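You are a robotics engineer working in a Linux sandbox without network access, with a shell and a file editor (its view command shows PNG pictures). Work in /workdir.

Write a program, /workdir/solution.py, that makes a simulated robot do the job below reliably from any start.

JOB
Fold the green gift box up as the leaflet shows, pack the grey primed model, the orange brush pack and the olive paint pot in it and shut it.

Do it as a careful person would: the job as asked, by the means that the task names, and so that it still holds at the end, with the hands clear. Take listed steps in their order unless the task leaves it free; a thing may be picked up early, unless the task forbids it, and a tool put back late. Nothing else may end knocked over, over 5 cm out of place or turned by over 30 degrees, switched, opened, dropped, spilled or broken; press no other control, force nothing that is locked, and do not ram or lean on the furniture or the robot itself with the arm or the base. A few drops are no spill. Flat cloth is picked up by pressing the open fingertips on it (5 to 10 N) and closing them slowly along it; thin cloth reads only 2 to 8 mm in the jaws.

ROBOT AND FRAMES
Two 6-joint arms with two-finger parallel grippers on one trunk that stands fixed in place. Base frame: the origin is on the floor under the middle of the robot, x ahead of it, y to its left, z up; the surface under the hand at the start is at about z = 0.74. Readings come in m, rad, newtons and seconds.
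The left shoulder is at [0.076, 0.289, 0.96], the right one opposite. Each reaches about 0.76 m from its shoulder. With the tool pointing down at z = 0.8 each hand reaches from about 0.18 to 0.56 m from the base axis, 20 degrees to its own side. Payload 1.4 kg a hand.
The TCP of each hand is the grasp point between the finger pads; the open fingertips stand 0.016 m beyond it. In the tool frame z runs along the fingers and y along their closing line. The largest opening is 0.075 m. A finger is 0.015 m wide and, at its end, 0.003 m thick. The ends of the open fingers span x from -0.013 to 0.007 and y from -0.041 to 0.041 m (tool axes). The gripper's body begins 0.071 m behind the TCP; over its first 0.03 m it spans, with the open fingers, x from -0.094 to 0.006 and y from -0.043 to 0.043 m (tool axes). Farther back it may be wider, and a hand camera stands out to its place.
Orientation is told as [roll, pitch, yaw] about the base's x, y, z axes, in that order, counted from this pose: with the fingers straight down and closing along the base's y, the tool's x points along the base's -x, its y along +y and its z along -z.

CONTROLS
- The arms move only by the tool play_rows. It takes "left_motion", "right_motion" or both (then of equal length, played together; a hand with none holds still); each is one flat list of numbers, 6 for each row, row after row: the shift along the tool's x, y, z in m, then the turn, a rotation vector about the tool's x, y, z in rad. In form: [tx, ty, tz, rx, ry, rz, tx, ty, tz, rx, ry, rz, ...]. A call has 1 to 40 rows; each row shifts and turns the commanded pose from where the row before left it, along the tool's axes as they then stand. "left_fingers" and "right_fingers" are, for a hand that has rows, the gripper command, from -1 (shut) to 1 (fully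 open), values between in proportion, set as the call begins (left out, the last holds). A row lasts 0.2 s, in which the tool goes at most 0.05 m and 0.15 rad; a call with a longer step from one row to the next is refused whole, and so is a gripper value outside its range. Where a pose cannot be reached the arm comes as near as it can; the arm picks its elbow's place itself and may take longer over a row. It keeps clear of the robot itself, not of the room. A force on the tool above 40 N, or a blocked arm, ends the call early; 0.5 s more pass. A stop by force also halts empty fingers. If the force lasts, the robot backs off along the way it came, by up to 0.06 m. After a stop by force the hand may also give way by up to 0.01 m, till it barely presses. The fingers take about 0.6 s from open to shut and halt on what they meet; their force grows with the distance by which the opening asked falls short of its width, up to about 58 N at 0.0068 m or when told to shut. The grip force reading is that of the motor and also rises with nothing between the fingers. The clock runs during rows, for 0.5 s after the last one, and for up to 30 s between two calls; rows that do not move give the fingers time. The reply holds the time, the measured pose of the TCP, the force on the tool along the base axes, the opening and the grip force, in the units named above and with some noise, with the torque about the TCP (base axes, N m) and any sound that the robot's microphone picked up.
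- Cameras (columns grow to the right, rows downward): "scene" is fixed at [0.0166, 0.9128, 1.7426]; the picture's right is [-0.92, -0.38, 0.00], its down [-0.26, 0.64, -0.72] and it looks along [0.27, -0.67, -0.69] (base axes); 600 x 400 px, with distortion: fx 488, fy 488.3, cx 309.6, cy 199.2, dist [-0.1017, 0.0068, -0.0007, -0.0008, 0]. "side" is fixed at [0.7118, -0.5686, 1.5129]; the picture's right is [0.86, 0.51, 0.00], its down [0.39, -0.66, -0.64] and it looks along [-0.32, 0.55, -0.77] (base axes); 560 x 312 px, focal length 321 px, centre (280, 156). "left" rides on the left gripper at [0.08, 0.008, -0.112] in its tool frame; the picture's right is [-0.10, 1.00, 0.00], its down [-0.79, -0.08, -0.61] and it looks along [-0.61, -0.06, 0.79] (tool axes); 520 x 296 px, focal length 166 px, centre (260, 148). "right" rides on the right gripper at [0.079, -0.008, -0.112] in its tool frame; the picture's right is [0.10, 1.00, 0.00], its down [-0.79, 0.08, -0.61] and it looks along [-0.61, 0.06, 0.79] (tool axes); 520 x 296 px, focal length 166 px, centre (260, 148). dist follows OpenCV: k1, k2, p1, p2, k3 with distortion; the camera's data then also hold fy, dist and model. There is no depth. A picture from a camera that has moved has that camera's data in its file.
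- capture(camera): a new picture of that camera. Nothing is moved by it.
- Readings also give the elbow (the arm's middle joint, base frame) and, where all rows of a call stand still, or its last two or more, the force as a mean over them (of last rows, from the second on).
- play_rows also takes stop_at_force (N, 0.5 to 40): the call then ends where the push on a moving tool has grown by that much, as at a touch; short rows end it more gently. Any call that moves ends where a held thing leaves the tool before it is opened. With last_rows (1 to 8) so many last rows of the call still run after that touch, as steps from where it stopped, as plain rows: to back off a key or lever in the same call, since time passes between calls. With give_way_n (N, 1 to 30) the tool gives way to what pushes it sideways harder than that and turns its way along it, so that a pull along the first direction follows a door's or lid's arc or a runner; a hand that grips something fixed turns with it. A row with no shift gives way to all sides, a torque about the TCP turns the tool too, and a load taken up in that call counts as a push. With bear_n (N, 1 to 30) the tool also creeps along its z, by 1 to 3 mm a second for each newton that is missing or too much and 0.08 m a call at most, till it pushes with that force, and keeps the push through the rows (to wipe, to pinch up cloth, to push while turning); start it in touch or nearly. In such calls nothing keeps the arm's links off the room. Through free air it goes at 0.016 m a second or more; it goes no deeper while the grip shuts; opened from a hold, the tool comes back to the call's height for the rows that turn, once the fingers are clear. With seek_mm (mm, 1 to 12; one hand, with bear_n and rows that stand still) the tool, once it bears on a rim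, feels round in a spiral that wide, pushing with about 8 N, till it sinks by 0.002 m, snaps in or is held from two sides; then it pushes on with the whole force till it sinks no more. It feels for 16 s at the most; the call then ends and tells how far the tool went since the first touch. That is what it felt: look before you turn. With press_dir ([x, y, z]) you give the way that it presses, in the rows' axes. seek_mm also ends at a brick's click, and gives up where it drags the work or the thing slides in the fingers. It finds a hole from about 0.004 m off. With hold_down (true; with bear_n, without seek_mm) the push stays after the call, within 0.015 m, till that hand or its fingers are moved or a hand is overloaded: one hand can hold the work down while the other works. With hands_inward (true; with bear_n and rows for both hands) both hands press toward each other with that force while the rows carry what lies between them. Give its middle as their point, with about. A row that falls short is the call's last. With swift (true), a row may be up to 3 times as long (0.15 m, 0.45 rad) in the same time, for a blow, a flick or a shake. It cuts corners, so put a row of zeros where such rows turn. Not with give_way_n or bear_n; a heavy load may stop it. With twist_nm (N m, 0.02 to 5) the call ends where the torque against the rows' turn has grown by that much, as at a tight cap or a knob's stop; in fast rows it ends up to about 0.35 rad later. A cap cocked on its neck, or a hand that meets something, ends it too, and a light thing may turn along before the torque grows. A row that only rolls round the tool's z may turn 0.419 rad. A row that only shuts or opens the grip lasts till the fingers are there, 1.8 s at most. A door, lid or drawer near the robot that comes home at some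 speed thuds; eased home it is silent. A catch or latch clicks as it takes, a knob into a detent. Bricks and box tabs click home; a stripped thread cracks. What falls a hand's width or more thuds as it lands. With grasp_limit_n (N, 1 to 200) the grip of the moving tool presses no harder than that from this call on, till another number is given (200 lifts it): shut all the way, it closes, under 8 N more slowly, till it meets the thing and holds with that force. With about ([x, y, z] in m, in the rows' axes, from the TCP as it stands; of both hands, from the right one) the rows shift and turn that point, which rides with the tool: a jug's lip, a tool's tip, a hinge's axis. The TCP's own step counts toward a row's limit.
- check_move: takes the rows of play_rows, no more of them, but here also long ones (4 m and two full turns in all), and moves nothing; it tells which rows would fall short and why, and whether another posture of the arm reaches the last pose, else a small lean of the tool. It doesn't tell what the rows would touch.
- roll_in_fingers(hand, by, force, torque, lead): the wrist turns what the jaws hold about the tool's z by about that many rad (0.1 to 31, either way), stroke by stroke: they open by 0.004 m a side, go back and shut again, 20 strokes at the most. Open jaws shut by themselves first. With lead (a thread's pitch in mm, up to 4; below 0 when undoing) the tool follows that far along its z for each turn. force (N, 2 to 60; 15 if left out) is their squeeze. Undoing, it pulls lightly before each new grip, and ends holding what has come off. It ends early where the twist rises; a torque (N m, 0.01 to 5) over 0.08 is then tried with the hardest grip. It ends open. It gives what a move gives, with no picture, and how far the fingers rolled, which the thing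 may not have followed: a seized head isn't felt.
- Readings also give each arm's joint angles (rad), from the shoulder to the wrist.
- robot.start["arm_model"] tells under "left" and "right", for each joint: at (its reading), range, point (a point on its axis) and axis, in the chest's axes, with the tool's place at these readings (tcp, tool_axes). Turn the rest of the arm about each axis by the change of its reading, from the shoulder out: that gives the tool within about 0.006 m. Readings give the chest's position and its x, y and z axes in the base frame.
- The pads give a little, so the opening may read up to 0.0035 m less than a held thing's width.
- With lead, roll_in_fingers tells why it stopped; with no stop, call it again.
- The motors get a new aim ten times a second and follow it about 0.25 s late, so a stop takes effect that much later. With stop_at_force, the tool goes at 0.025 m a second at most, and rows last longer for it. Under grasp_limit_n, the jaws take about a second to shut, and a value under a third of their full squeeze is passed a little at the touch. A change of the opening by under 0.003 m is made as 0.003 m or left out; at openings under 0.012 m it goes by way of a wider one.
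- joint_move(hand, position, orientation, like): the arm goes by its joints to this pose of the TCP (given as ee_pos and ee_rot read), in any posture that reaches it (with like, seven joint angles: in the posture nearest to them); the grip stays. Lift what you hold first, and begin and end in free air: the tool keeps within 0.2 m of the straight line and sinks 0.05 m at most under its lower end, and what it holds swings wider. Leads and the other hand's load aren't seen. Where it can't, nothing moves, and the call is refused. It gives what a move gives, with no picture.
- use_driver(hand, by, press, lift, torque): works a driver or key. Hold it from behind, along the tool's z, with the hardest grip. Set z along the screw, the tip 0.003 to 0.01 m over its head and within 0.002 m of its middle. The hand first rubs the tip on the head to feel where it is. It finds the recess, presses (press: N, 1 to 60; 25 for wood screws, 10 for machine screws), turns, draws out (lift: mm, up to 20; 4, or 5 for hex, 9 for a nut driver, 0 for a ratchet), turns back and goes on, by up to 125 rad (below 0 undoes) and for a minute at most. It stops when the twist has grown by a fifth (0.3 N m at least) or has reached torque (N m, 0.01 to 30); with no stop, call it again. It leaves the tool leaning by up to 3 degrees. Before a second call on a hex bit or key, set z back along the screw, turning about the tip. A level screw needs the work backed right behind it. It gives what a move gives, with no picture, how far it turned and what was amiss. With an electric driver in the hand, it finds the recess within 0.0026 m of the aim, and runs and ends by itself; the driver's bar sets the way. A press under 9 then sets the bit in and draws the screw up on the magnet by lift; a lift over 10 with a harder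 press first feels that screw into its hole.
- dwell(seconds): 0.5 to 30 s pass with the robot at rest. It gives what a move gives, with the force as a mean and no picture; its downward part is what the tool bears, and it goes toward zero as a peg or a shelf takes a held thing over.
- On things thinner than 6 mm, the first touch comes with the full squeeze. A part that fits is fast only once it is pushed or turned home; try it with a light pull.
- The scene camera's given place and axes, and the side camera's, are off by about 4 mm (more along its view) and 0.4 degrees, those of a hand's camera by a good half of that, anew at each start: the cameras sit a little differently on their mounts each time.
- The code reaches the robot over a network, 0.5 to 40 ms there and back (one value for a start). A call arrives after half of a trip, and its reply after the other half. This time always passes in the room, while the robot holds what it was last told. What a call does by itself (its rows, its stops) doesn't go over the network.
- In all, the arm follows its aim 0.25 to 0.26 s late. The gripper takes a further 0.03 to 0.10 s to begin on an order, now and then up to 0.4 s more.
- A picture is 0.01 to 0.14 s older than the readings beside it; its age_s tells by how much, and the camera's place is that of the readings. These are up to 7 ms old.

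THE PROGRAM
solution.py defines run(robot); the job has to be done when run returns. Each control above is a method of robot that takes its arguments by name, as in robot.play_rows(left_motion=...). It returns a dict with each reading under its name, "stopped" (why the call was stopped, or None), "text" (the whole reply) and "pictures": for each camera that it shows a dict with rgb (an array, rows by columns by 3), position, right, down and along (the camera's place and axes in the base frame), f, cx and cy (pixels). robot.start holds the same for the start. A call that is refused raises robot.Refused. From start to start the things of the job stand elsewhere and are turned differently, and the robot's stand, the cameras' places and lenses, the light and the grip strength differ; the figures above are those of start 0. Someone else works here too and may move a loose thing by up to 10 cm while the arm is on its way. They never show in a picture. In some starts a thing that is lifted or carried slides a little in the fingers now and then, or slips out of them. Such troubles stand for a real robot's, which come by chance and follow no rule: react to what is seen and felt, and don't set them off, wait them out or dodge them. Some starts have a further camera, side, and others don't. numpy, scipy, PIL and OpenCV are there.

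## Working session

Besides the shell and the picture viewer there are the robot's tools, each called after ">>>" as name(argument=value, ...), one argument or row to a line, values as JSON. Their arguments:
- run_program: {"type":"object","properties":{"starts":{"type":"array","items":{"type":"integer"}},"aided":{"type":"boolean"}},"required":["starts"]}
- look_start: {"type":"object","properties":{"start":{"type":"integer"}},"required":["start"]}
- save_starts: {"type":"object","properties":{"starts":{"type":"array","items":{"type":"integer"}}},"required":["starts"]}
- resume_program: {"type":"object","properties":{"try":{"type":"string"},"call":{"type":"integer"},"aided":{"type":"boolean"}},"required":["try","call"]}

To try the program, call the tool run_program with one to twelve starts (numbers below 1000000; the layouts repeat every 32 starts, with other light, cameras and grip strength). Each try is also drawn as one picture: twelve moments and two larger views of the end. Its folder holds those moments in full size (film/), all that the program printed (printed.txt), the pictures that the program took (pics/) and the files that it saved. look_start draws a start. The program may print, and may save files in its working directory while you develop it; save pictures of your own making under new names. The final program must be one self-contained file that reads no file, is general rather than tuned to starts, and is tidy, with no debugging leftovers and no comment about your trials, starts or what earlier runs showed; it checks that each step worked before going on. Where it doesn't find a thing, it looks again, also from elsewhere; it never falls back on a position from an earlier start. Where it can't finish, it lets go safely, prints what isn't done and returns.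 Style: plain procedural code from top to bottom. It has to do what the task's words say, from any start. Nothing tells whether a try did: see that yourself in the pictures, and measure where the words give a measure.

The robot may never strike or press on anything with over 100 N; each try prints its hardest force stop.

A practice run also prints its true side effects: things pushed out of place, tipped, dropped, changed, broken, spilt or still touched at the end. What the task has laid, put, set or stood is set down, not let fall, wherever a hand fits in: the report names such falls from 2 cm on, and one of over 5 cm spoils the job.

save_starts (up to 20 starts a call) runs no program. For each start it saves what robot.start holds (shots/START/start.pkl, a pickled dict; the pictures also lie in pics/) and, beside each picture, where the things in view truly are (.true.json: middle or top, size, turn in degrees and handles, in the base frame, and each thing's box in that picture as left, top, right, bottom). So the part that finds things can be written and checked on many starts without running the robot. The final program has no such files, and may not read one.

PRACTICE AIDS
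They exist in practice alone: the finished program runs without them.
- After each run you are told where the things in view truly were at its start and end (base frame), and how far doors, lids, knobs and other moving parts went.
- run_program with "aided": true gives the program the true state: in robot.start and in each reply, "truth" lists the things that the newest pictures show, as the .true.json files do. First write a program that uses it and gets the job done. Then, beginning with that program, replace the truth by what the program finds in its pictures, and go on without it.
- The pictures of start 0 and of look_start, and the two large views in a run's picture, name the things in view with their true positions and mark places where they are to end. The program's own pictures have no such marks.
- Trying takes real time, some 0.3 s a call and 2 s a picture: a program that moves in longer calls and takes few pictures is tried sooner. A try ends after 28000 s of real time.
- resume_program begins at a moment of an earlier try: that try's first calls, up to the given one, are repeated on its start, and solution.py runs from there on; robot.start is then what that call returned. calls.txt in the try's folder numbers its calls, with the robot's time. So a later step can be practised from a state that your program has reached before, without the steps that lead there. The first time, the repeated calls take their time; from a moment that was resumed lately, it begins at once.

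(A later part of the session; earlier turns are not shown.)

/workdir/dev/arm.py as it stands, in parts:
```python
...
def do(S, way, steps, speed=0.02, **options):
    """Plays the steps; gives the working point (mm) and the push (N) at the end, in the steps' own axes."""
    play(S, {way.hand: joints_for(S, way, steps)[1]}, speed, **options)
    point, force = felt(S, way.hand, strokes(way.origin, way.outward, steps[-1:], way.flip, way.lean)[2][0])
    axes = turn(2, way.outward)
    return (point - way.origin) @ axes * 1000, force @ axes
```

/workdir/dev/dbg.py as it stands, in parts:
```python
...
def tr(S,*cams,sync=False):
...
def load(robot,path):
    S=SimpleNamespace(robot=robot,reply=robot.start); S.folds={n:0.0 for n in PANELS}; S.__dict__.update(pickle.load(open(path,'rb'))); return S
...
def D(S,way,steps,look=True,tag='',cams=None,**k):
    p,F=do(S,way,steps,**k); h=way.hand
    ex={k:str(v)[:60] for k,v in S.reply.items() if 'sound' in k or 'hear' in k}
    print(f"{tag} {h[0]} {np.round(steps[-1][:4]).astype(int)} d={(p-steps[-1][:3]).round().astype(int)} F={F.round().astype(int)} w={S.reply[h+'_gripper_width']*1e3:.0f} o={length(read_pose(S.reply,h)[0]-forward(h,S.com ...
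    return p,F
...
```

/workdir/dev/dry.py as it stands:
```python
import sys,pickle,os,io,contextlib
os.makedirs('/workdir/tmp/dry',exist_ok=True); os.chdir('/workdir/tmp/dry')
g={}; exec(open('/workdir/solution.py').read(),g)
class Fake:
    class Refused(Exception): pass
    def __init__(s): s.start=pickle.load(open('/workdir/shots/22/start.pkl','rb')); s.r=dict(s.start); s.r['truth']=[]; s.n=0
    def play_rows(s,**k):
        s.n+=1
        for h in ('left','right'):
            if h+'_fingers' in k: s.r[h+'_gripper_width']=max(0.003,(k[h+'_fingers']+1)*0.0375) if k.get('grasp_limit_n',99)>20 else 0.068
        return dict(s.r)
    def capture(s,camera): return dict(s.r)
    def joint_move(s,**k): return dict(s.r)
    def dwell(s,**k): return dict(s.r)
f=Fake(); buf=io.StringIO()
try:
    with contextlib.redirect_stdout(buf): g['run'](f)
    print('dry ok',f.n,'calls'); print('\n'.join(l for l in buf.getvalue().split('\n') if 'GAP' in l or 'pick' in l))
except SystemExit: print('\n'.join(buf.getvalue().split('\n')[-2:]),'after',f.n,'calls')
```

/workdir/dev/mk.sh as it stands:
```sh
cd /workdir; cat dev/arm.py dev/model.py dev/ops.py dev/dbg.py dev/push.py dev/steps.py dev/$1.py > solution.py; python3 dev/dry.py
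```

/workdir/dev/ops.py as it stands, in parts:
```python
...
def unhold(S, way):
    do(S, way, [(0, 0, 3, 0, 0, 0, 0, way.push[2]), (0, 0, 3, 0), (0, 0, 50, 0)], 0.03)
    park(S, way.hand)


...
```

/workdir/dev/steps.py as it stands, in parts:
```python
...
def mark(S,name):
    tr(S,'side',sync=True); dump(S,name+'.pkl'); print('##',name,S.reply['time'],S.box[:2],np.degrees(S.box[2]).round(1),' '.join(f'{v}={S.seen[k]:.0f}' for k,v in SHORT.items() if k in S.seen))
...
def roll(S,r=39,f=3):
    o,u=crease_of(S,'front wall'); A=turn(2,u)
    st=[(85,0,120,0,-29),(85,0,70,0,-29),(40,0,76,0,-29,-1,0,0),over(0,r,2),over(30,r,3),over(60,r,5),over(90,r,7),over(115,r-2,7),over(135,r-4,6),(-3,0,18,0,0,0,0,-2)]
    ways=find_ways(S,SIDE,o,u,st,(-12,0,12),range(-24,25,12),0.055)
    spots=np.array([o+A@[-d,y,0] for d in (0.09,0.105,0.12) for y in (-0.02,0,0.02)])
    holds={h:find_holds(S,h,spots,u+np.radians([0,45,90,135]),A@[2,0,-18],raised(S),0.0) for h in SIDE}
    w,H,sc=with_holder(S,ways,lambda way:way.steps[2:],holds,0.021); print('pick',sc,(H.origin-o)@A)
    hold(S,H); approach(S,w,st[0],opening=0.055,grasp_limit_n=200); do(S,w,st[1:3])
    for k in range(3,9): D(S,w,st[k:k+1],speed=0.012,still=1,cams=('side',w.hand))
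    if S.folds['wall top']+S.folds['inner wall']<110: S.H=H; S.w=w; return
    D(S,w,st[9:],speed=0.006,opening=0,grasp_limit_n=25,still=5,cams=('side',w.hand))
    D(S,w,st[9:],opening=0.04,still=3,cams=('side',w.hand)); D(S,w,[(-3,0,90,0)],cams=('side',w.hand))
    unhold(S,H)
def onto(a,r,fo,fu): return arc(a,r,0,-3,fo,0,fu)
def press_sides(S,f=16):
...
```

```bash
cd /workdir; python3 - <<'EOF'
s=open('/workdir/dev/steps.py').read()
a=s.index("    for k in range(3,9): D(S,w,st[k:k+1]"); b=s.index("def onto")
s=s[:a]+'''    D(S,w,st[3:9],speed=0.012,still=1,cams=('side',w.hand))
    if S.folds['wall top']+S.folds['inner wall']<110: S.H=H; S.w=w; return
    c=('side',w.hand)
    D(S,w,st[9:],speed=0.006,opening=0,grasp_limit_n=20,still=5,cams=c)
    D(S,w,[(-3,0,9,0,0,0,0,-12)],speed=0.008,still=5,cams=c)
    D(S,w,[(-3,0,9,0,0,0,0,-8)],opening=0,grasp_limit_n=200,still=8,cams=c)
    D(S,w,[(-3,0,6,0,0,0,0,-20)],still=8,cams=c); print([k for k in S.reply if 'left' not in k and 'right' not in k])
    do(S,w,st[9:]); D(S,w,st[9:],opening=0.04,still=3,cams=c); D(S,w,[(-3,0,90,0)],cams=c)
    unhold(S,H)
'''+s[b:]
open('/workdir/dev/steps.py','w').write(s)
EOF
cat > dev/e30.py <<'EOF'
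def run(robot):
    S=load(robot,'/workdir/runs/067_start22/c.pkl'); tr(S,'side',sync=True)
    roll(S); mark(S,'d')
EOF
sh dev/mk.sh e30; grep -n " 625.5 s" runs/067_start22/calls.txt
```

```text
dry ok 6 calls
pick 1.0 [-0.12 -0.02  0.  ]
287:287 625.5 s play_rows
288:288 625.5 s capture
```

>>> resume_program(
  try="067_start22",
  call=288,
  aided=true,
)

```text
start 22: the program ran to its end; ended at 663 s after 31 calls; force stops 0; side effects: none; picture: runs/068_start22/film.png
truly, at the start (base frame, m): green gift box middle [0.38, 0.076, 0.741], turned 2.0 degrees; grey primed model middle [0.477, -0.145, 0.757], turned -62.0 degrees; green gift box inside top [0.38, 0.078, 0.743], turned 2.0 degrees; orange brush pack middle [0.321, -0.212, 0.75], turned 0.0 degrees; olive paint pot middle [0.309, -0.15, 0.756], turned -64.0 degrees; green gift box left side middle [0.264, 0.073, 0.741], turned to 0.0 degrees (shut 90.0, open 0.0); green gift box left back ear middle [0.261, 0.173, 0.741], turned to 0.0 degrees (shut 90.0, open 0.0); green gift box back wall middle [0.377, 0.177, 0.741], turned to -0.0 degrees (shut 90.0, open 0.0); green gift box inner wall middle [0.384, -0.081, 0.741], turned to -0.0 degrees (shut 90.0, open 0.0); green gift box wall top middle [0.383, -0.053, 0.741], turned to -0.0 degrees (shut 90.0, open 0.0); green gift box left front ear middle [0.267, -0.03, 0.741], turned to -0.0 degrees (shut 90.0, open 0.0); green gift box front wall middle [0.383, -0.025, 0.741], turned to -0.0 degrees (shut 90.0, open 0.0); green gift box left lid wing middle [0.268, 0.273, 0.741], turned to 0.0 degrees (shut 90.0, open 0.0); green gift box lid middle [0.374, 0.273, 0.741], turned to 0.0 degrees (shut 90.0, open 0.0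); green gift box right side middle [0.496, 0.079, 0.741], turned to 0.0 degrees (shut 90.0, open 0.0); green gift box right back ear middle [0.493, 0.18, 0.741], turned to 0.0 degrees (shut 90.0, open 0.0)
truly, at the end (base frame, m): green gift box middle [0.381, 0.063, 0.742], turned 1.0 degrees; grey primed model middle [0.477, -0.145, 0.757], turned -62.0 degrees; green gift box inside top [0.381, 0.065, 0.743], turned 1.0 degrees; orange brush pack middle [0.321, -0.212, 0.75], turned 0.0 degrees; olive paint pot middle [0.309, -0.15, 0.756], turned -64.0 degrees; green gift box inner wall middle [0.383, -0.021, 0.796], turned to 65.4 degrees (shut 90.0, open 0.0); green gift box wall top middle [0.384, -0.044, 0.784], turned to 39.8 degrees (shut 90.0, open 0.0); green gift box front wall middle [0.384, -0.029, 0.761], turned to 52.1 degrees (shut 90.0, open 0.0); green gift box left front ear middle [0.322, -0.013, 0.765], turned to 88.5 degrees (shut 90.0, open 0.0); green gift box right front ear middle [0.445, -0.01, 0.766], turned to 87.5 degrees (shut 90.0, open 0.0); green gift box left side middle [0.29, 0.061, 0.766], turned to 91.5 degrees (shut 90.0, open 0.0); green gift box right side middle [0.473, 0.065, 0.766], turned to 90.1 degrees (shut 90.0, open 0.0); green gift box left back ear middle [0.315, 0.141, 0.765], turned to 77.2 degrees (shut 90.0, open 0.0); green gift box right back ear middle [0.444, 0.144, 0.766], turned to 77.5 degrees (shut 90.0, open 0.0); green gift box back wall middle [0.379, 0.164, 0.742], turned to 0.0 degrees (shut 90.0, open 0.0); green gift box lid flap middle [0.374, 0.352, 0.742], turned to 0.1 degrees (shut 90.0, open 0.0)
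truly, parts that move: green gift box left side turns from 90 (shut) to 0 (open) degrees: 0 at the start, 0 to 92.1 on the way, 91.5 at the end; green gift box left back ear turns from 90 (shut) to 0 (open) degrees: 0 at the start, 0 to 77.5 on the way, 77.2 at the end; green gift box back wall turns from 90 (shut) to 0 (open) degrees: -0 at the start, -1.9 to 0.3 on the way, 0 at the end; green gift box inner wall turns from 90 (shut) to 0 (open) degrees: -0 at the start, -3.3 to 110.7 on the way, 65.4 at the end; green gift box wall top turns from 90 (shut) to 0 (open) degrees: -0 at the start, -0.5 to 73 on the way, 39.8 at the end; green gift box left front ear turns from 90 (shut) to 0 (open) degrees: -0 at the start, -28.2 to 131.2 on the way, 88.5 at the end; green gift box front wall turns from 90 (shut) to 0 (open) degrees: -0 at the start, -7.1 to 90.5 on the way, 52.1 at the end; green gift box left lid wing turns from 90 (shut) to 0 (open) degrees: 0 at the start, 0 to 1.3 on the way, 1.2 at the end
pick 1.0 [-0.12 -0.02  0.  ]
 r [-30 0 26 0] d=[11 3 -8] F=[3 -1 -2] w=55 o=23   RB=77 FW=90 WT=73 IW=88 box=[ 2 -1  0 -1]
 r [-3 0 18 0] d=[-1 2 0] F=[0 -1 -2] w=14 o=7   IW=100
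 r [-3 0 9 0] d=[0 2 8] F=[-1 -1 -14] w=9 o=45   WT=70 IW=111
 r [-3 0 9 0] d=[0 3 8] F=[0 -1 -10] w=9 o=32  
 r [-3 0 6 0] d=[0 2 12] F=[-1 -1 -23] w=9 o=72  
['stopped', 'text', 'time', 'chest position', 'chest axes', 'truth', 'pictures']
 r [-3 0 18 0] d=[-2 1 0] F=[0 -1 -2] w=40 o=7   FW=87 WT=59 IW=94
 r [-3 0 90 0] d=[3 -2 -1] F=[0 0 0] w=40 o=3   FW=52 WT=40 IW=65
## d 663.1 [0.383 0.051] -1.8 LS=92 RS=90 LF=90 RF=88 LB=78 RB=77 FW=52 WT=40 IW=65 BW=0 LID=0 LW=3
```

```bash
cd /workdir; python3 - <<'EOF'
s=open('/workdir/dev/steps.py').read()
a=s.index("    D(S,w,st[3:9],speed"); b=s.index("def onto")
s=s[:a]+'''    c=('side',w.hand)
    D(S,w,st[3:7],speed=0.012,still=1,cams=c)
    D(S,w,[(-30,0,53,0,-29,0,0,-7),(-18,0,53,0,-29,2,0,-10)],speed=0.008,still=2,cams=c)
    D(S,w,[(-14,0,52,0,-29,1,0,-16)],speed=0.008,still=4,cams=c)
    D(S,w,[(-14,0,50,0,-29,0,0,-24)],speed=0.008,still=6,cams=c)
    D(S,w,[(-18,0,52,0,-29,-2,0,-10),(-36,0,52,0,-29,-2,0,-5)],speed=0.012,still=1,cams=c)
    D(S,w,st[7:9],speed=0.012,still=1,cams=c)
    D(S,w,[(-3,0,12,0,0,0,0,-2)],speed=0.006,opening=0,grasp_limit_n=30,still=5,cams=c)
    D(S,w,[(-3,0,9,0,0,0,0,-12)],speed=0.008,still=5,cams=c)
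    do(S,w,st[9:]); D(S,w,st[9:],opening=0.04,still=3,cams=c); D(S,w,[(-3,0,90,0)],cams=c)
    unhold(S,H)
'''+s[b:]
open('/workdir/dev/steps.py','w').write(s)
EOF
sh dev/mk.sh e30
```

```text
dry ok 18 calls
pick 1.0 [-0.12 -0.02  0.  ]
```

>>> resume_program(
  try="067_start22",
  call=288,
  aided=true,
)

```text
start 22: the program ran to its end; ended at 666 s after 40 calls; force stops 0; side effects: none; picture: runs/069_start22/film.png
truly, at the start (base frame, m): green gift box middle [0.38, 0.076, 0.741], turned 2.0 degrees; grey primed model middle [0.477, -0.145, 0.757], turned -62.0 degrees; green gift box inside top [0.38, 0.078, 0.743], turned 2.0 degrees; orange brush pack middle [0.321, -0.212, 0.75], turned 0.0 degrees; olive paint pot middle [0.309, -0.15, 0.756], turned -64.0 degrees; green gift box left side middle [0.264, 0.073, 0.741], turned to 0.0 degrees (shut 90.0, open 0.0); green gift box left back ear middle [0.261, 0.173, 0.741], turned to 0.0 degrees (shut 90.0, open 0.0); green gift box back wall middle [0.377, 0.177, 0.741], turned to -0.0 degrees (shut 90.0, open 0.0); green gift box inner wall middle [0.384, -0.081, 0.741], turned to -0.0 degrees (shut 90.0, open 0.0); green gift box wall top middle [0.383, -0.053, 0.741], turned to -0.0 degrees (shut 90.0, open 0.0); green gift box left front ear middle [0.267, -0.03, 0.741], turned to -0.0 degrees (shut 90.0, open 0.0); green gift box front wall middle [0.383, -0.025, 0.741], turned to -0.0 degrees (shut 90.0, open 0.0); green gift box left lid wing middle [0.268, 0.273, 0.741], turned to 0.0 degrees (shut 90.0, open 0.0); green gift box lid middle [0.374, 0.273, 0.741], turned to 0.0 degrees (shut 90.0, open 0.0); green gift box right side middle [0.496, 0.079,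 0.741], turned to 0.0 degrees (shut 90.0, open 0.0); green gift box right back ear middle [0.493, 0.18, 0.741], turned to 0.0 degrees (shut 90.0, open 0.0)
truly, at the end (base frame, m): green gift box middle [0.381, 0.063, 0.742], turned 1.0 degrees; grey primed model middle [0.477, -0.145, 0.757], turned -62.0 degrees; green gift box inside top [0.381, 0.065, 0.743], turned 1.0 degrees; orange brush pack middle [0.321, -0.212, 0.75], turned 0.0 degrees; olive paint pot middle [0.309, -0.15, 0.756], turned -64.0 degrees; green gift box inner wall middle [0.384, -0.038, 0.81], turned to 17.9 degrees (shut 90.0, open 0.0); green gift box wall top middle [0.384, -0.044, 0.784], turned to 36.1 degrees (shut 90.0, open 0.0); green gift box front wall middle [0.383, -0.029, 0.761], turned to 51.8 degrees (shut 90.0, open 0.0); green gift box left front ear middle [0.321, -0.013, 0.765], turned to 88.5 degrees (shut 90.0, open 0.0); green gift box right front ear middle [0.444, -0.009, 0.765], turned to 88.6 degrees (shut 90.0, open 0.0); green gift box left side middle [0.29, 0.06, 0.766], turned to 91.5 degrees (shut 90.0, open 0.0); green gift box right side middle [0.472, 0.065, 0.766], turned to 91.9 degrees (shut 90.0, open 0.0); green gift box left back ear middle [0.315, 0.14, 0.765], turned to 77.2 degrees (shut 90.0, open 0.0); green gift box right back ear middle [0.443, 0.144, 0.765], turned to 76.7 degrees (shut 90.0, open 0.0); green gift box back wall middle [0.378, 0.164, 0.742], turned to 0.0 degrees (shut 90.0, open 0.0); green gift box lid flap middle [0.373, 0.351, 0.742], turned to 0.1 degrees (shut 90.0, open 0.0)
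truly, parts that move: green gift box left side turns from 90 (shut) to 0 (open) degrees: 0 at the start, 0 to 91.7 on the way, 91.5 at the end; green gift box left back ear turns from 90 (shut) to 0 (open) degrees: 0 at the start, 0 to 77.2 on the way, 77.2 at the end; green gift box back wall turns from 90 (shut) to 0 (open) degrees: -0 at the start, -0 to -0 on the way, 0 at the end; green gift box inner wall turns from 90 (shut) to 0 (open) degrees: -0 at the start, -0.4 to 73.1 on the way, 17.9 at the end; green gift box wall top turns from 90 (shut) to 0 (open) degrees: -0 at the start, -0 to 90.7 on the way, 36.1 at the end; green gift box left front ear turns from 90 (shut) to 0 (open) degrees: -0 at the start, -0 to 89.6 on the way, 88.5 at the end; green gift box front wall turns from 90 (shut) to 0 (open) degrees: -0 at the start, -0 to 89.7 on the way, 51.8 at the end; green gift box left lid wing turns from 90 (shut) to 0 (open) degrees: 0 at the start, 0 to 1.2 on the way, 1.2 at the end
pick 1.0 [-0.12 -0.02  0.  ]
 r [-43 0 51 0] d=[1 3 -7] F=[1 0 -5] w=55 o=18   RB=75 FW=90 WT=72 IW=29
 r [-18 0 53 0] d=[-13 5 -19] F=[5 0 -3] w=56 o=37   WT=82 IW=43
 r [-14 0 52 0] d=[-4 4 -32] F=[4 0 -5] w=55 o=33   WT=91 IW=68
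 r [-14 0 50 0] d=[-8 10 -49] F=[4 1 -8] w=55 o=43   WT=89 IW=73 box=[ 2 -1  0 -1]
 r [-36 0 52 0] d=[-2 5 -11] F=[-1 -1 -1] w=55 o=6   FW=69 WT=50 IW=39
 r [-30 0 26 0] d=[30 -3 -19] F=[0 0 0] w=55 o=4   LF=88 RF=88 FW=42 WT=56 IW=43
 r [-3 0 12 0] d=[27 -2 16] F=[-5 -2 -7] w=13 o=30   FW=55 WT=40 IW=17
 r [-3 0 9 0] d=[24 -3 23] F=[-3 -2 -19] w=9 o=59   FW=61 WT=37 IW=8
 r [-3 0 18 0] d=[4 1 6] F=[-1 -1 -3] w=40 o=12   FW=66 WT=42 IW=21
 r [-3 0 90 0] d=[4 -2 -5] F=[0 0 2] w=39 o=6   FW=52 WT=36 IW=18
## d 666.5 [0.383 0.051] -1.8 LS=92 RS=92 LF=88 RF=88 LB=78 RB=75 FW=52 WT=36 IW=18 BW=0 LID=0 LW=3
```

```bash
cd /workdir; ls; ls dev; wc -l dev/*.py | tail -50; cat dev/mk.sh
```

```text
dev
pics
runs
shots
solution.py
start0
tmp
arm.py
base.py
cal.py
dbg.py
dry.py
e1.py
e10.py
e11.py
e12.py
e13.py
e14.py
e15.py
e16.py
e17.py
e18.py
e19.py
e2.py
e20.py
e21.py
e22.py
e23.py
e24.py
e25.py
e26.py
e27.py
e28.py
e29.py
e3.py
e30.py
e31.py
e32.py
e4.py
e5.py
e6.py
e7.py
e8.py
e9.py
kin.py
mk.sh
model.py
mont.py
ops.py
push.py
steps.py
t.py
vis.py
   254 dev/arm.py
    60 dev/base.py
   185 dev/cal.py
    33 dev/dbg.py
    19 dev/dry.py
    17 dev/e1.py
    21 dev/e10.py
    30 dev/e11.py
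    26 dev/e12.py
    14 dev/e13.py
    10 dev/e14.py
    31 dev/e15.py
    17 dev/e16.py
    24 dev/e17.py
    25 dev/e18.py
    17 dev/e19.py
    23 dev/e2.py
     8 dev/e20.py
    12 dev/e21.py
    22 dev/e22.py
    19 dev/e23.py
    13 dev/e24.py
    31 dev/e25.py
    12 dev/e26.py
    21 dev/e27.py
    16 dev/e28.py
    12 dev/e29.py
     2 dev/e3.py
     3 dev/e30.py
    15 dev/e31.py
    13 dev/e32.py
    17 dev/e4.py
    24 dev/e5.py
    23 dev/e6.py
    12 dev/e7.py
    13 dev/e8.py
    26 dev/e9.py
     2 dev/kin.py
    52 dev/model.py
    15 dev/mont.py
   180 dev/ops.py
   119 dev/push.py
    75 dev/steps.py
    13 dev/t.py
    51 dev/vis.py
  1627 total
cd /workdir; cat dev/arm.py dev/model.py dev/ops.py dev/dbg.py dev/push.py dev/steps.py dev/$1.py > solution.py; python3 dev/dry.py
```

```bash
cd /workdir; cat dev/arm.py
```

```text
import time, pickle, os
from types import SimpleNamespace
import cv2
import numpy as np
from scipy.optimize import least_squares
from scipy.spatial.transform import Rotation
np.set_printoptions(precision=3, suppress=True, linewidth=200)

TABLE = 0.74
UP = np.array([0.0, 0.0, 1.0])
SIDE = {'left': 1.0, 'right': -1.0}
OTHER = {'left': 'right', 'right': 'left'}
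LOW = np.array([-2.5, -1.536, -1.536, -1.536, -1.536, -2.059])
HIGH = np.array([2.5, 2.059, 1.483, 1.536, 1.536, 2.059])
STIFFNESS = np.array([80.0, 80, 80, 10, 10, 10])
FRICTION = np.array([0.6, 0.8, 0.8, 0.08, 0.08, 0.08])
FLEX = np.array([0, 0.0008, 0.0012, 0.010, 0.008, 0])
LINK_WEIGHTS = np.array([1.47, 0.98, 0.47, 0.4, 0.5]) * 9.81
WRIST_TO_TCP = np.array([0.1663, 0, -0.044])
WRIST_TO_TOOL = np.array([[0, 0, 1.0], [0, 1, 0], [-1, 0, 0]])
HAND_BALLS = np.array([(2, 0, 12, 8, 1), (4, 6, -14, 9, 1), (6, 20, -58, 9, 1), (-35, 12, -25, 12, 1), (-78, 22, -56, 11, 1),
                       (-19, 40, -88, 10, 2), (-80, 31, -85, 14, 2), (-44, 0, -115, 28, 0), (-43, 0, -156, 33, 0),
                       (8, 0, -133, 10, 0), (42, 0, -124, 10, 0), (90, 0, -123, 15, 0)])
FINGER_BALLS = 8


class GiveUp(Exception):
    pass


def turn(axis, angle):
    angle = np.asarray(angle, float)
    M = np.zeros(angle.shape + (3, 3))
    i, j = (axis + 1) % 3, (axis + 2) % 3
    M[..., axis, axis] = 1
    M[..., i, i] = M[..., j, j] = np.cos(angle)
    M[..., j, i] = np.sin(angle)
    M[..., i, j] = -np.sin(angle)
    return M


def apply(M, v):
    return (M @ np.asarray(v, float)[..., None])[..., 0]


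def inverse(M):
    return np.swapaxes(M, -1, -2)


def length(v):
    return np.linalg.norm(v, axis=-1)


def wrap(angle):
    return (angle + np.pi) % (2 * np.pi) - np.pi


def shoulder(hand):
    return np.array([0.06, 0.3 * SIDE[hand], 0.96])


def chain(hand, q):
    """TCP position and axes, and each joint's place and frame, for any array of joint angles."""
    R1 = turn(2, q[..., 0])
    R2 = R1 @ turn(1, q[..., 1])
    R3 = R2 @ turn(1, q[..., 2])
    R4 = R3 @ turn(1, q[..., 3])
    R5 = R4 @ turn(2, q[..., 4])
    R6 = R5 @ turn(0, q[..., 5])
    p2 = shoulder(hand) + R1 @ [0.02, 0, 0]
    p3 = p2 + R2 @ [0, 0, 0.264]
    p4 = p3 + R3 @ [0.245, 0, 0.06]
    p5 = p4 + R4 @ [0.074, 0, 0]
    places = np.stack([shoulder(hand) + 0 * p2, p2, p3, p4, p5, p5], -2)
    axes = np.stack([R1[..., 2], R1[..., 1], R1[..., 1], R1[..., 1], R4[..., 2], R6[..., 0]], -2)
    return p5 + R6 @ WRIST_TO_TCP, R6 @ WRIST_TO_TOOL, places, axes, (R3, R4, R5)


def forward(hand, q):
    return chain(hand, q)[:2]


def backward(hand, p, R):
    """Joint angles for a pose of the TCP."""
    R6 = R @ WRIST_TO_TOOL.T
    w = p - R6 @ WRIST_TO_TCP - shoulder(hand)
    q1 = np.arctan2(w[..., 1], w[..., 0])
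    M = turn(2, -q1) @ R6
    q5 = np.arcsin(np.clip(M[..., 1, 0], -1, 1))
    pitch = np.arctan2(-M[..., 2, 0], M[..., 0, 0])
    N = inverse(turn(1, pitch) @ turn(2, q5)) @ M
    x = np.hypot(w[..., 0], w[..., 1]) - 0.02 - 0.074 * np.cos(pitch)
    z = w[..., 2] + 0.074 * np.sin(pitch)
    upper, fore = 0.264, np.hypot(0.245, 0.06)
    bend = np.arccos(np.clip((x * x + z * z - upper ** 2 - fore ** 2) / (2 * upper * fore), -1, 1))
    q2 = np.arctan2(x, z) - np.arctan2(fore * np.sin(bend), upper + fore * np.cos(bend))
    q3 = bend - np.arctan2(0.245, 0.06)
    return np.stack([q1, q2, q3, pitch - q2 - q3, q5, np.arctan2(N[..., 2, 1], N[..., 1, 1])], -1)


def joint_room(q):
    """Distance (rad) to the nearest joint limit or to the stretched elbow."""
    return np.minimum(np.minimum(q - LOW, HIGH - q).min(-1), 0.5 * (q[..., 2] + 1.1))


def sag(hand, q):
    """Angles by which the joints give under the arm's own weight, unseen by the motors."""
    _, R, P, A, _ = chain(hand, q)
    centres = np.concatenate([(P[..., 1:4, :] + P[..., 2:5, :]) / 2,
                              P[..., 4:5, :] + R[..., None, :, 2] * np.array([[0.02], [0.085]])], -2)
    carried = np.triu(np.ones((6, 5)), -1) * LINK_WEIGHTS
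    lever = carried @ centres - carried.sum(1)[:, None] * P
    return FLEX * (lever[..., 0] * A[..., 1] - lever[..., 1] * A[..., 0])


def jacobian(hand, q, point):
    _, _, P, A, _ = chain(hand, q)
    return np.cross(A, point[..., None, :] - P)


def balls(hand, q, opening=0.075):
    """The hand and the forearm as spheres: rows of x, y, z, radius."""
    p, R, P, _, (R3, R4, R5) = chain(hand, q)
    parts = [(p, R, np.array([x, s * (y + 500 * opening * (kind == 1)), z]) / 1000, r / 1000)
             for x, y, z, r, kind in HAND_BALLS for s in ((1, -1) if kind else (1,))]
    parts += [(P[..., 4, :], R5, (0, 0, -0.005), 0.03), (P[..., 4, :], R5, (0, 0, 0.068), 0.036), (P[..., 3, :], R4, (0.015, 0, 0.005), 0.05)]
    parts += [(P[..., 2, :], R3, (x, 0, z), r) for x, z, r in ((0.22, 0.06, 0.044), (0.16, 0.057, 0.038), (0.1, 0.05, 0.04), (0.04, 0.05, 0.06))]
    return np.stack([np.concatenate([o + M @ v, np.full(o.shape[:-1] + (1,), r)], -1) for o, M, v, r in parts], -2)


def gap(a, b):
    """Least distance from each set of spheres in a to all spheres in b."""
    b = b.reshape(-1, 4)
    square = (a[..., :3] ** 2).sum(-1)[..., None] + (b[:, :3] ** 2).sum(-1) - 2 * a[..., :3] @ b[:, :3].T
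    return (np.sqrt(np.maximum(square, 0)) - a[..., 3:] - b[:, 3]).min((-1, -2))


def body_gap(hand, a):
    d = np.maximum([-0.3, -0.433, 0.797] - a[..., :3], a[..., :3] - [0.163, 0.433, 0.87])
    plate = length(np.maximum(d, 0)) + np.minimum(d.max(-1), 0) - a[..., 3]
    return np.minimum(plate.min(-1), gap(a[..., :-3, :], np.array([0.07, 0.3 * SIDE[hand], 0.93, 0.07])))


def read_pose(reply, hand):
    roll, pitch, yaw = reply[hand + '_ee_rot']
    return np.array(reply[hand + '_ee_pos']), turn(2, yaw) @ turn(1, pitch) @ turn(0, roll) @ np.diag([-1.0, 1, -1])


def read_joints(S, hand):
    return backward(hand, *read_pose(S.reply, hand))


def aim(S, hand, point, R, tip, force):
    """Joint angles that put the tool's point tip at point, and the command that makes it push with force there."""
    q = backward(hand, point - apply(R, tip), R)
    torque = apply(jacobian(hand, q, point), force)
    rest = q - S.offset[hand] - sag(hand, q) + FLEX * torque
    return rest, rest + torque / STIFFNESS


def true_pose(S, hand):
    q = read_joints(S, hand)
    return forward(hand, q + S.offset[hand] + sag(hand, q) - FLEX * STIFFNESS * (S.command[hand] - q))


def felt(S, hand, tip):
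    """Where the tool's point tip is, and the force it pushes with, from how far the joints lag."""
    p, R = true_pose(S, hand)
    q = read_joints(S, hand)
    J = jacobian(hand, q + S.offset[hand], p + R @ tip)
    return p + R @ tip, np.linalg.lstsq(J / FRICTION[:, None], STIFFNESS * (S.command[hand] - q) / FRICTION, rcond=None)[0]


def play(S, goals, speed=0.04, still=0, opening=None, **options):
    """Leads the commands of one or both arms through lists of joint angles; False if the robot stopped short."""
    rows = {hand: [] for hand in goals}
    for k, pace in enumerate(np.broadcast_to(speed, max(len(g) for g in goals.values()))):
        ways = {hand: np.linspace(S.command[hand], g[min(k, len(g) - 1)], 9) for hand, g in goals.items()}
        count = 1
        for hand, way in ways.items():
            p, R = forward(hand, way)
            count = max(count, 8 * length(np.diff(p, axis=0)).max() / pace,
                        8 * Rotation.from_matrix(inverse(R[:-1]) @ R[1:]).magnitude().max() / 0.14)
        for hand, way in ways.items():
            p, R = forward(hand, np.linspace(way[0], way[-1], int(np.ceil(count)) + 1))
            rows[hand] += np.c_[apply(inverse(R[:-1]), np.diff(p, axis=0)), Rotation.from_matrix(inverse(R[:-1]) @ R[1:]).as_rotvec()].tolist()
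            S.command[hand] = way[-1]
    for hand in goals:
        rows[hand] += [[0.0] * 6] * still
        if opening is not None:
            options[hand + '_fingers'] = float(np.clip(opening / 0.0375 - 1, -1, 1))
    for k in range(0, len(rows[hand]), 40):
        S.reply = S.robot.play_rows(**{h + '_motion': sum(r[k:k + 40], []) for h, r in rows.items()}, **options)
        if S.reply['stopped'] or any('out of reach' in key for key in S.reply):
            print('STOP', S.reply['stopped'], {k: v for k, v in S.reply.items() if 'reach' in k})
            raise GiveUp('the arm stopped short')
    return True


def strokes(origin, outward, steps, flip, lean):
    """Turns steps beside a line on the table into tool poses.

    A step is (out, along, up) in mm from the origin, the tool's tilt toward outward in degrees, the place of the
    working point between the fingertips in mm outward, and the push (out, along, up) in N. All else may be arrays."""
    steps = np.array([tuple(s) + (0,) * (8 - len(s)) for s in steps], float)
    axes = turn(2, outward)[..., None, :, :]
    flip, lean = np.asarray(flip, float)[..., None], np.asarray(lean, float)[..., None]
    R = axes @ turn(1, -np.radians(steps[:, 3])) @ turn(0, lean) @ turn(2, -flip * np.pi / 2) @ np.diag([-1.0, 1, -1])
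    corner = -0.0015 - 0.0075 * np.clip(R[..., 2, 0] / 0.1, -1, 1)
    tip = np.stack([corner, flip * steps[:, 4] / 1000 + 0 * corner, 0.016 + 0 * corner], -1)
    return np.asarray(origin)[..., None, :] + apply(axes, steps[:, :3] / 1000), R, tip, apply(axes, steps[:, 5:])


def rate(S, hand, poses, opening=0.075, avoid=None, things=None):
    """How well the arm can do each row of poses: 1 is with ease, below 0 is not at all."""
    rest, command = aim(S, hand, *poses)
    both = np.concatenate([rest, command], -2)
    lag = length(forward(hand, rest)[0] - forward(hand, command)[0]).max(-1)
    score = np.minimum(np.minimum(joint_room(both).min(-1) / 0.15, (0.108 - lag) / 0.02), 1)
    good = np.flatnonzero(score > -0.3)
    spheres, real = balls(hand, both[good], opening), balls(hand, rest[good], opening)
    bulk = real[..., FINGER_BALLS:, :]
    over = (bulk[..., 2] - bulk[..., 3]).min(-1) - TABLE
    score[good] = np.minimum(score[good], np.minimum((body_gap(hand, spheres).min(-1) - 0.005) / 0.02, (over.min(-1) - 0.012) / 0.015))
    for k, i in enumerate(good):
        if avoid is not None and score[i] > -0.3:
            score[i] = min(score[i], (gap(spheres[k], avoid).min() - 0.005) / 0.02)
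        if things is not None and len(things) and score[i] > -0.3:
            score[i] = min(score[i], gap(real[k], things).min() / 0.008)
    return score


def grid(*lists):
    return [g.ravel() for g in np.meshgrid(*lists, indexing='ij')]


def on_box(S, x, y, z=0.0):
    return np.array([S.box[0], S.box[1], TABLE]) + turn(2, S.box[2]) @ [x, y, z]


def joints_for(S, way, steps):
    return aim(S, way.hand, *strokes(way.origin, way.outward, steps, way.flip, way.lean))


def swept(S, way, steps, opening=0.075):
    return balls(way.hand, np.concatenate(joints_for(S, way, steps)), opening)


def do(S, way, steps, speed=0.02, **options):
    """Plays the steps; gives the working point (mm) and the push (N) at the end, in the steps' own axes."""
    play(S, {way.hand: joints_for(S, way, steps)[1]}, speed, **options)
    point, force = felt(S, way.hand, strokes(way.origin, way.outward, steps[-1:], way.flip, way.lean)[2][0])
    axes = turn(2, way.outward)
    return (point - way.origin) @ axes * 1000, force @ axes
```

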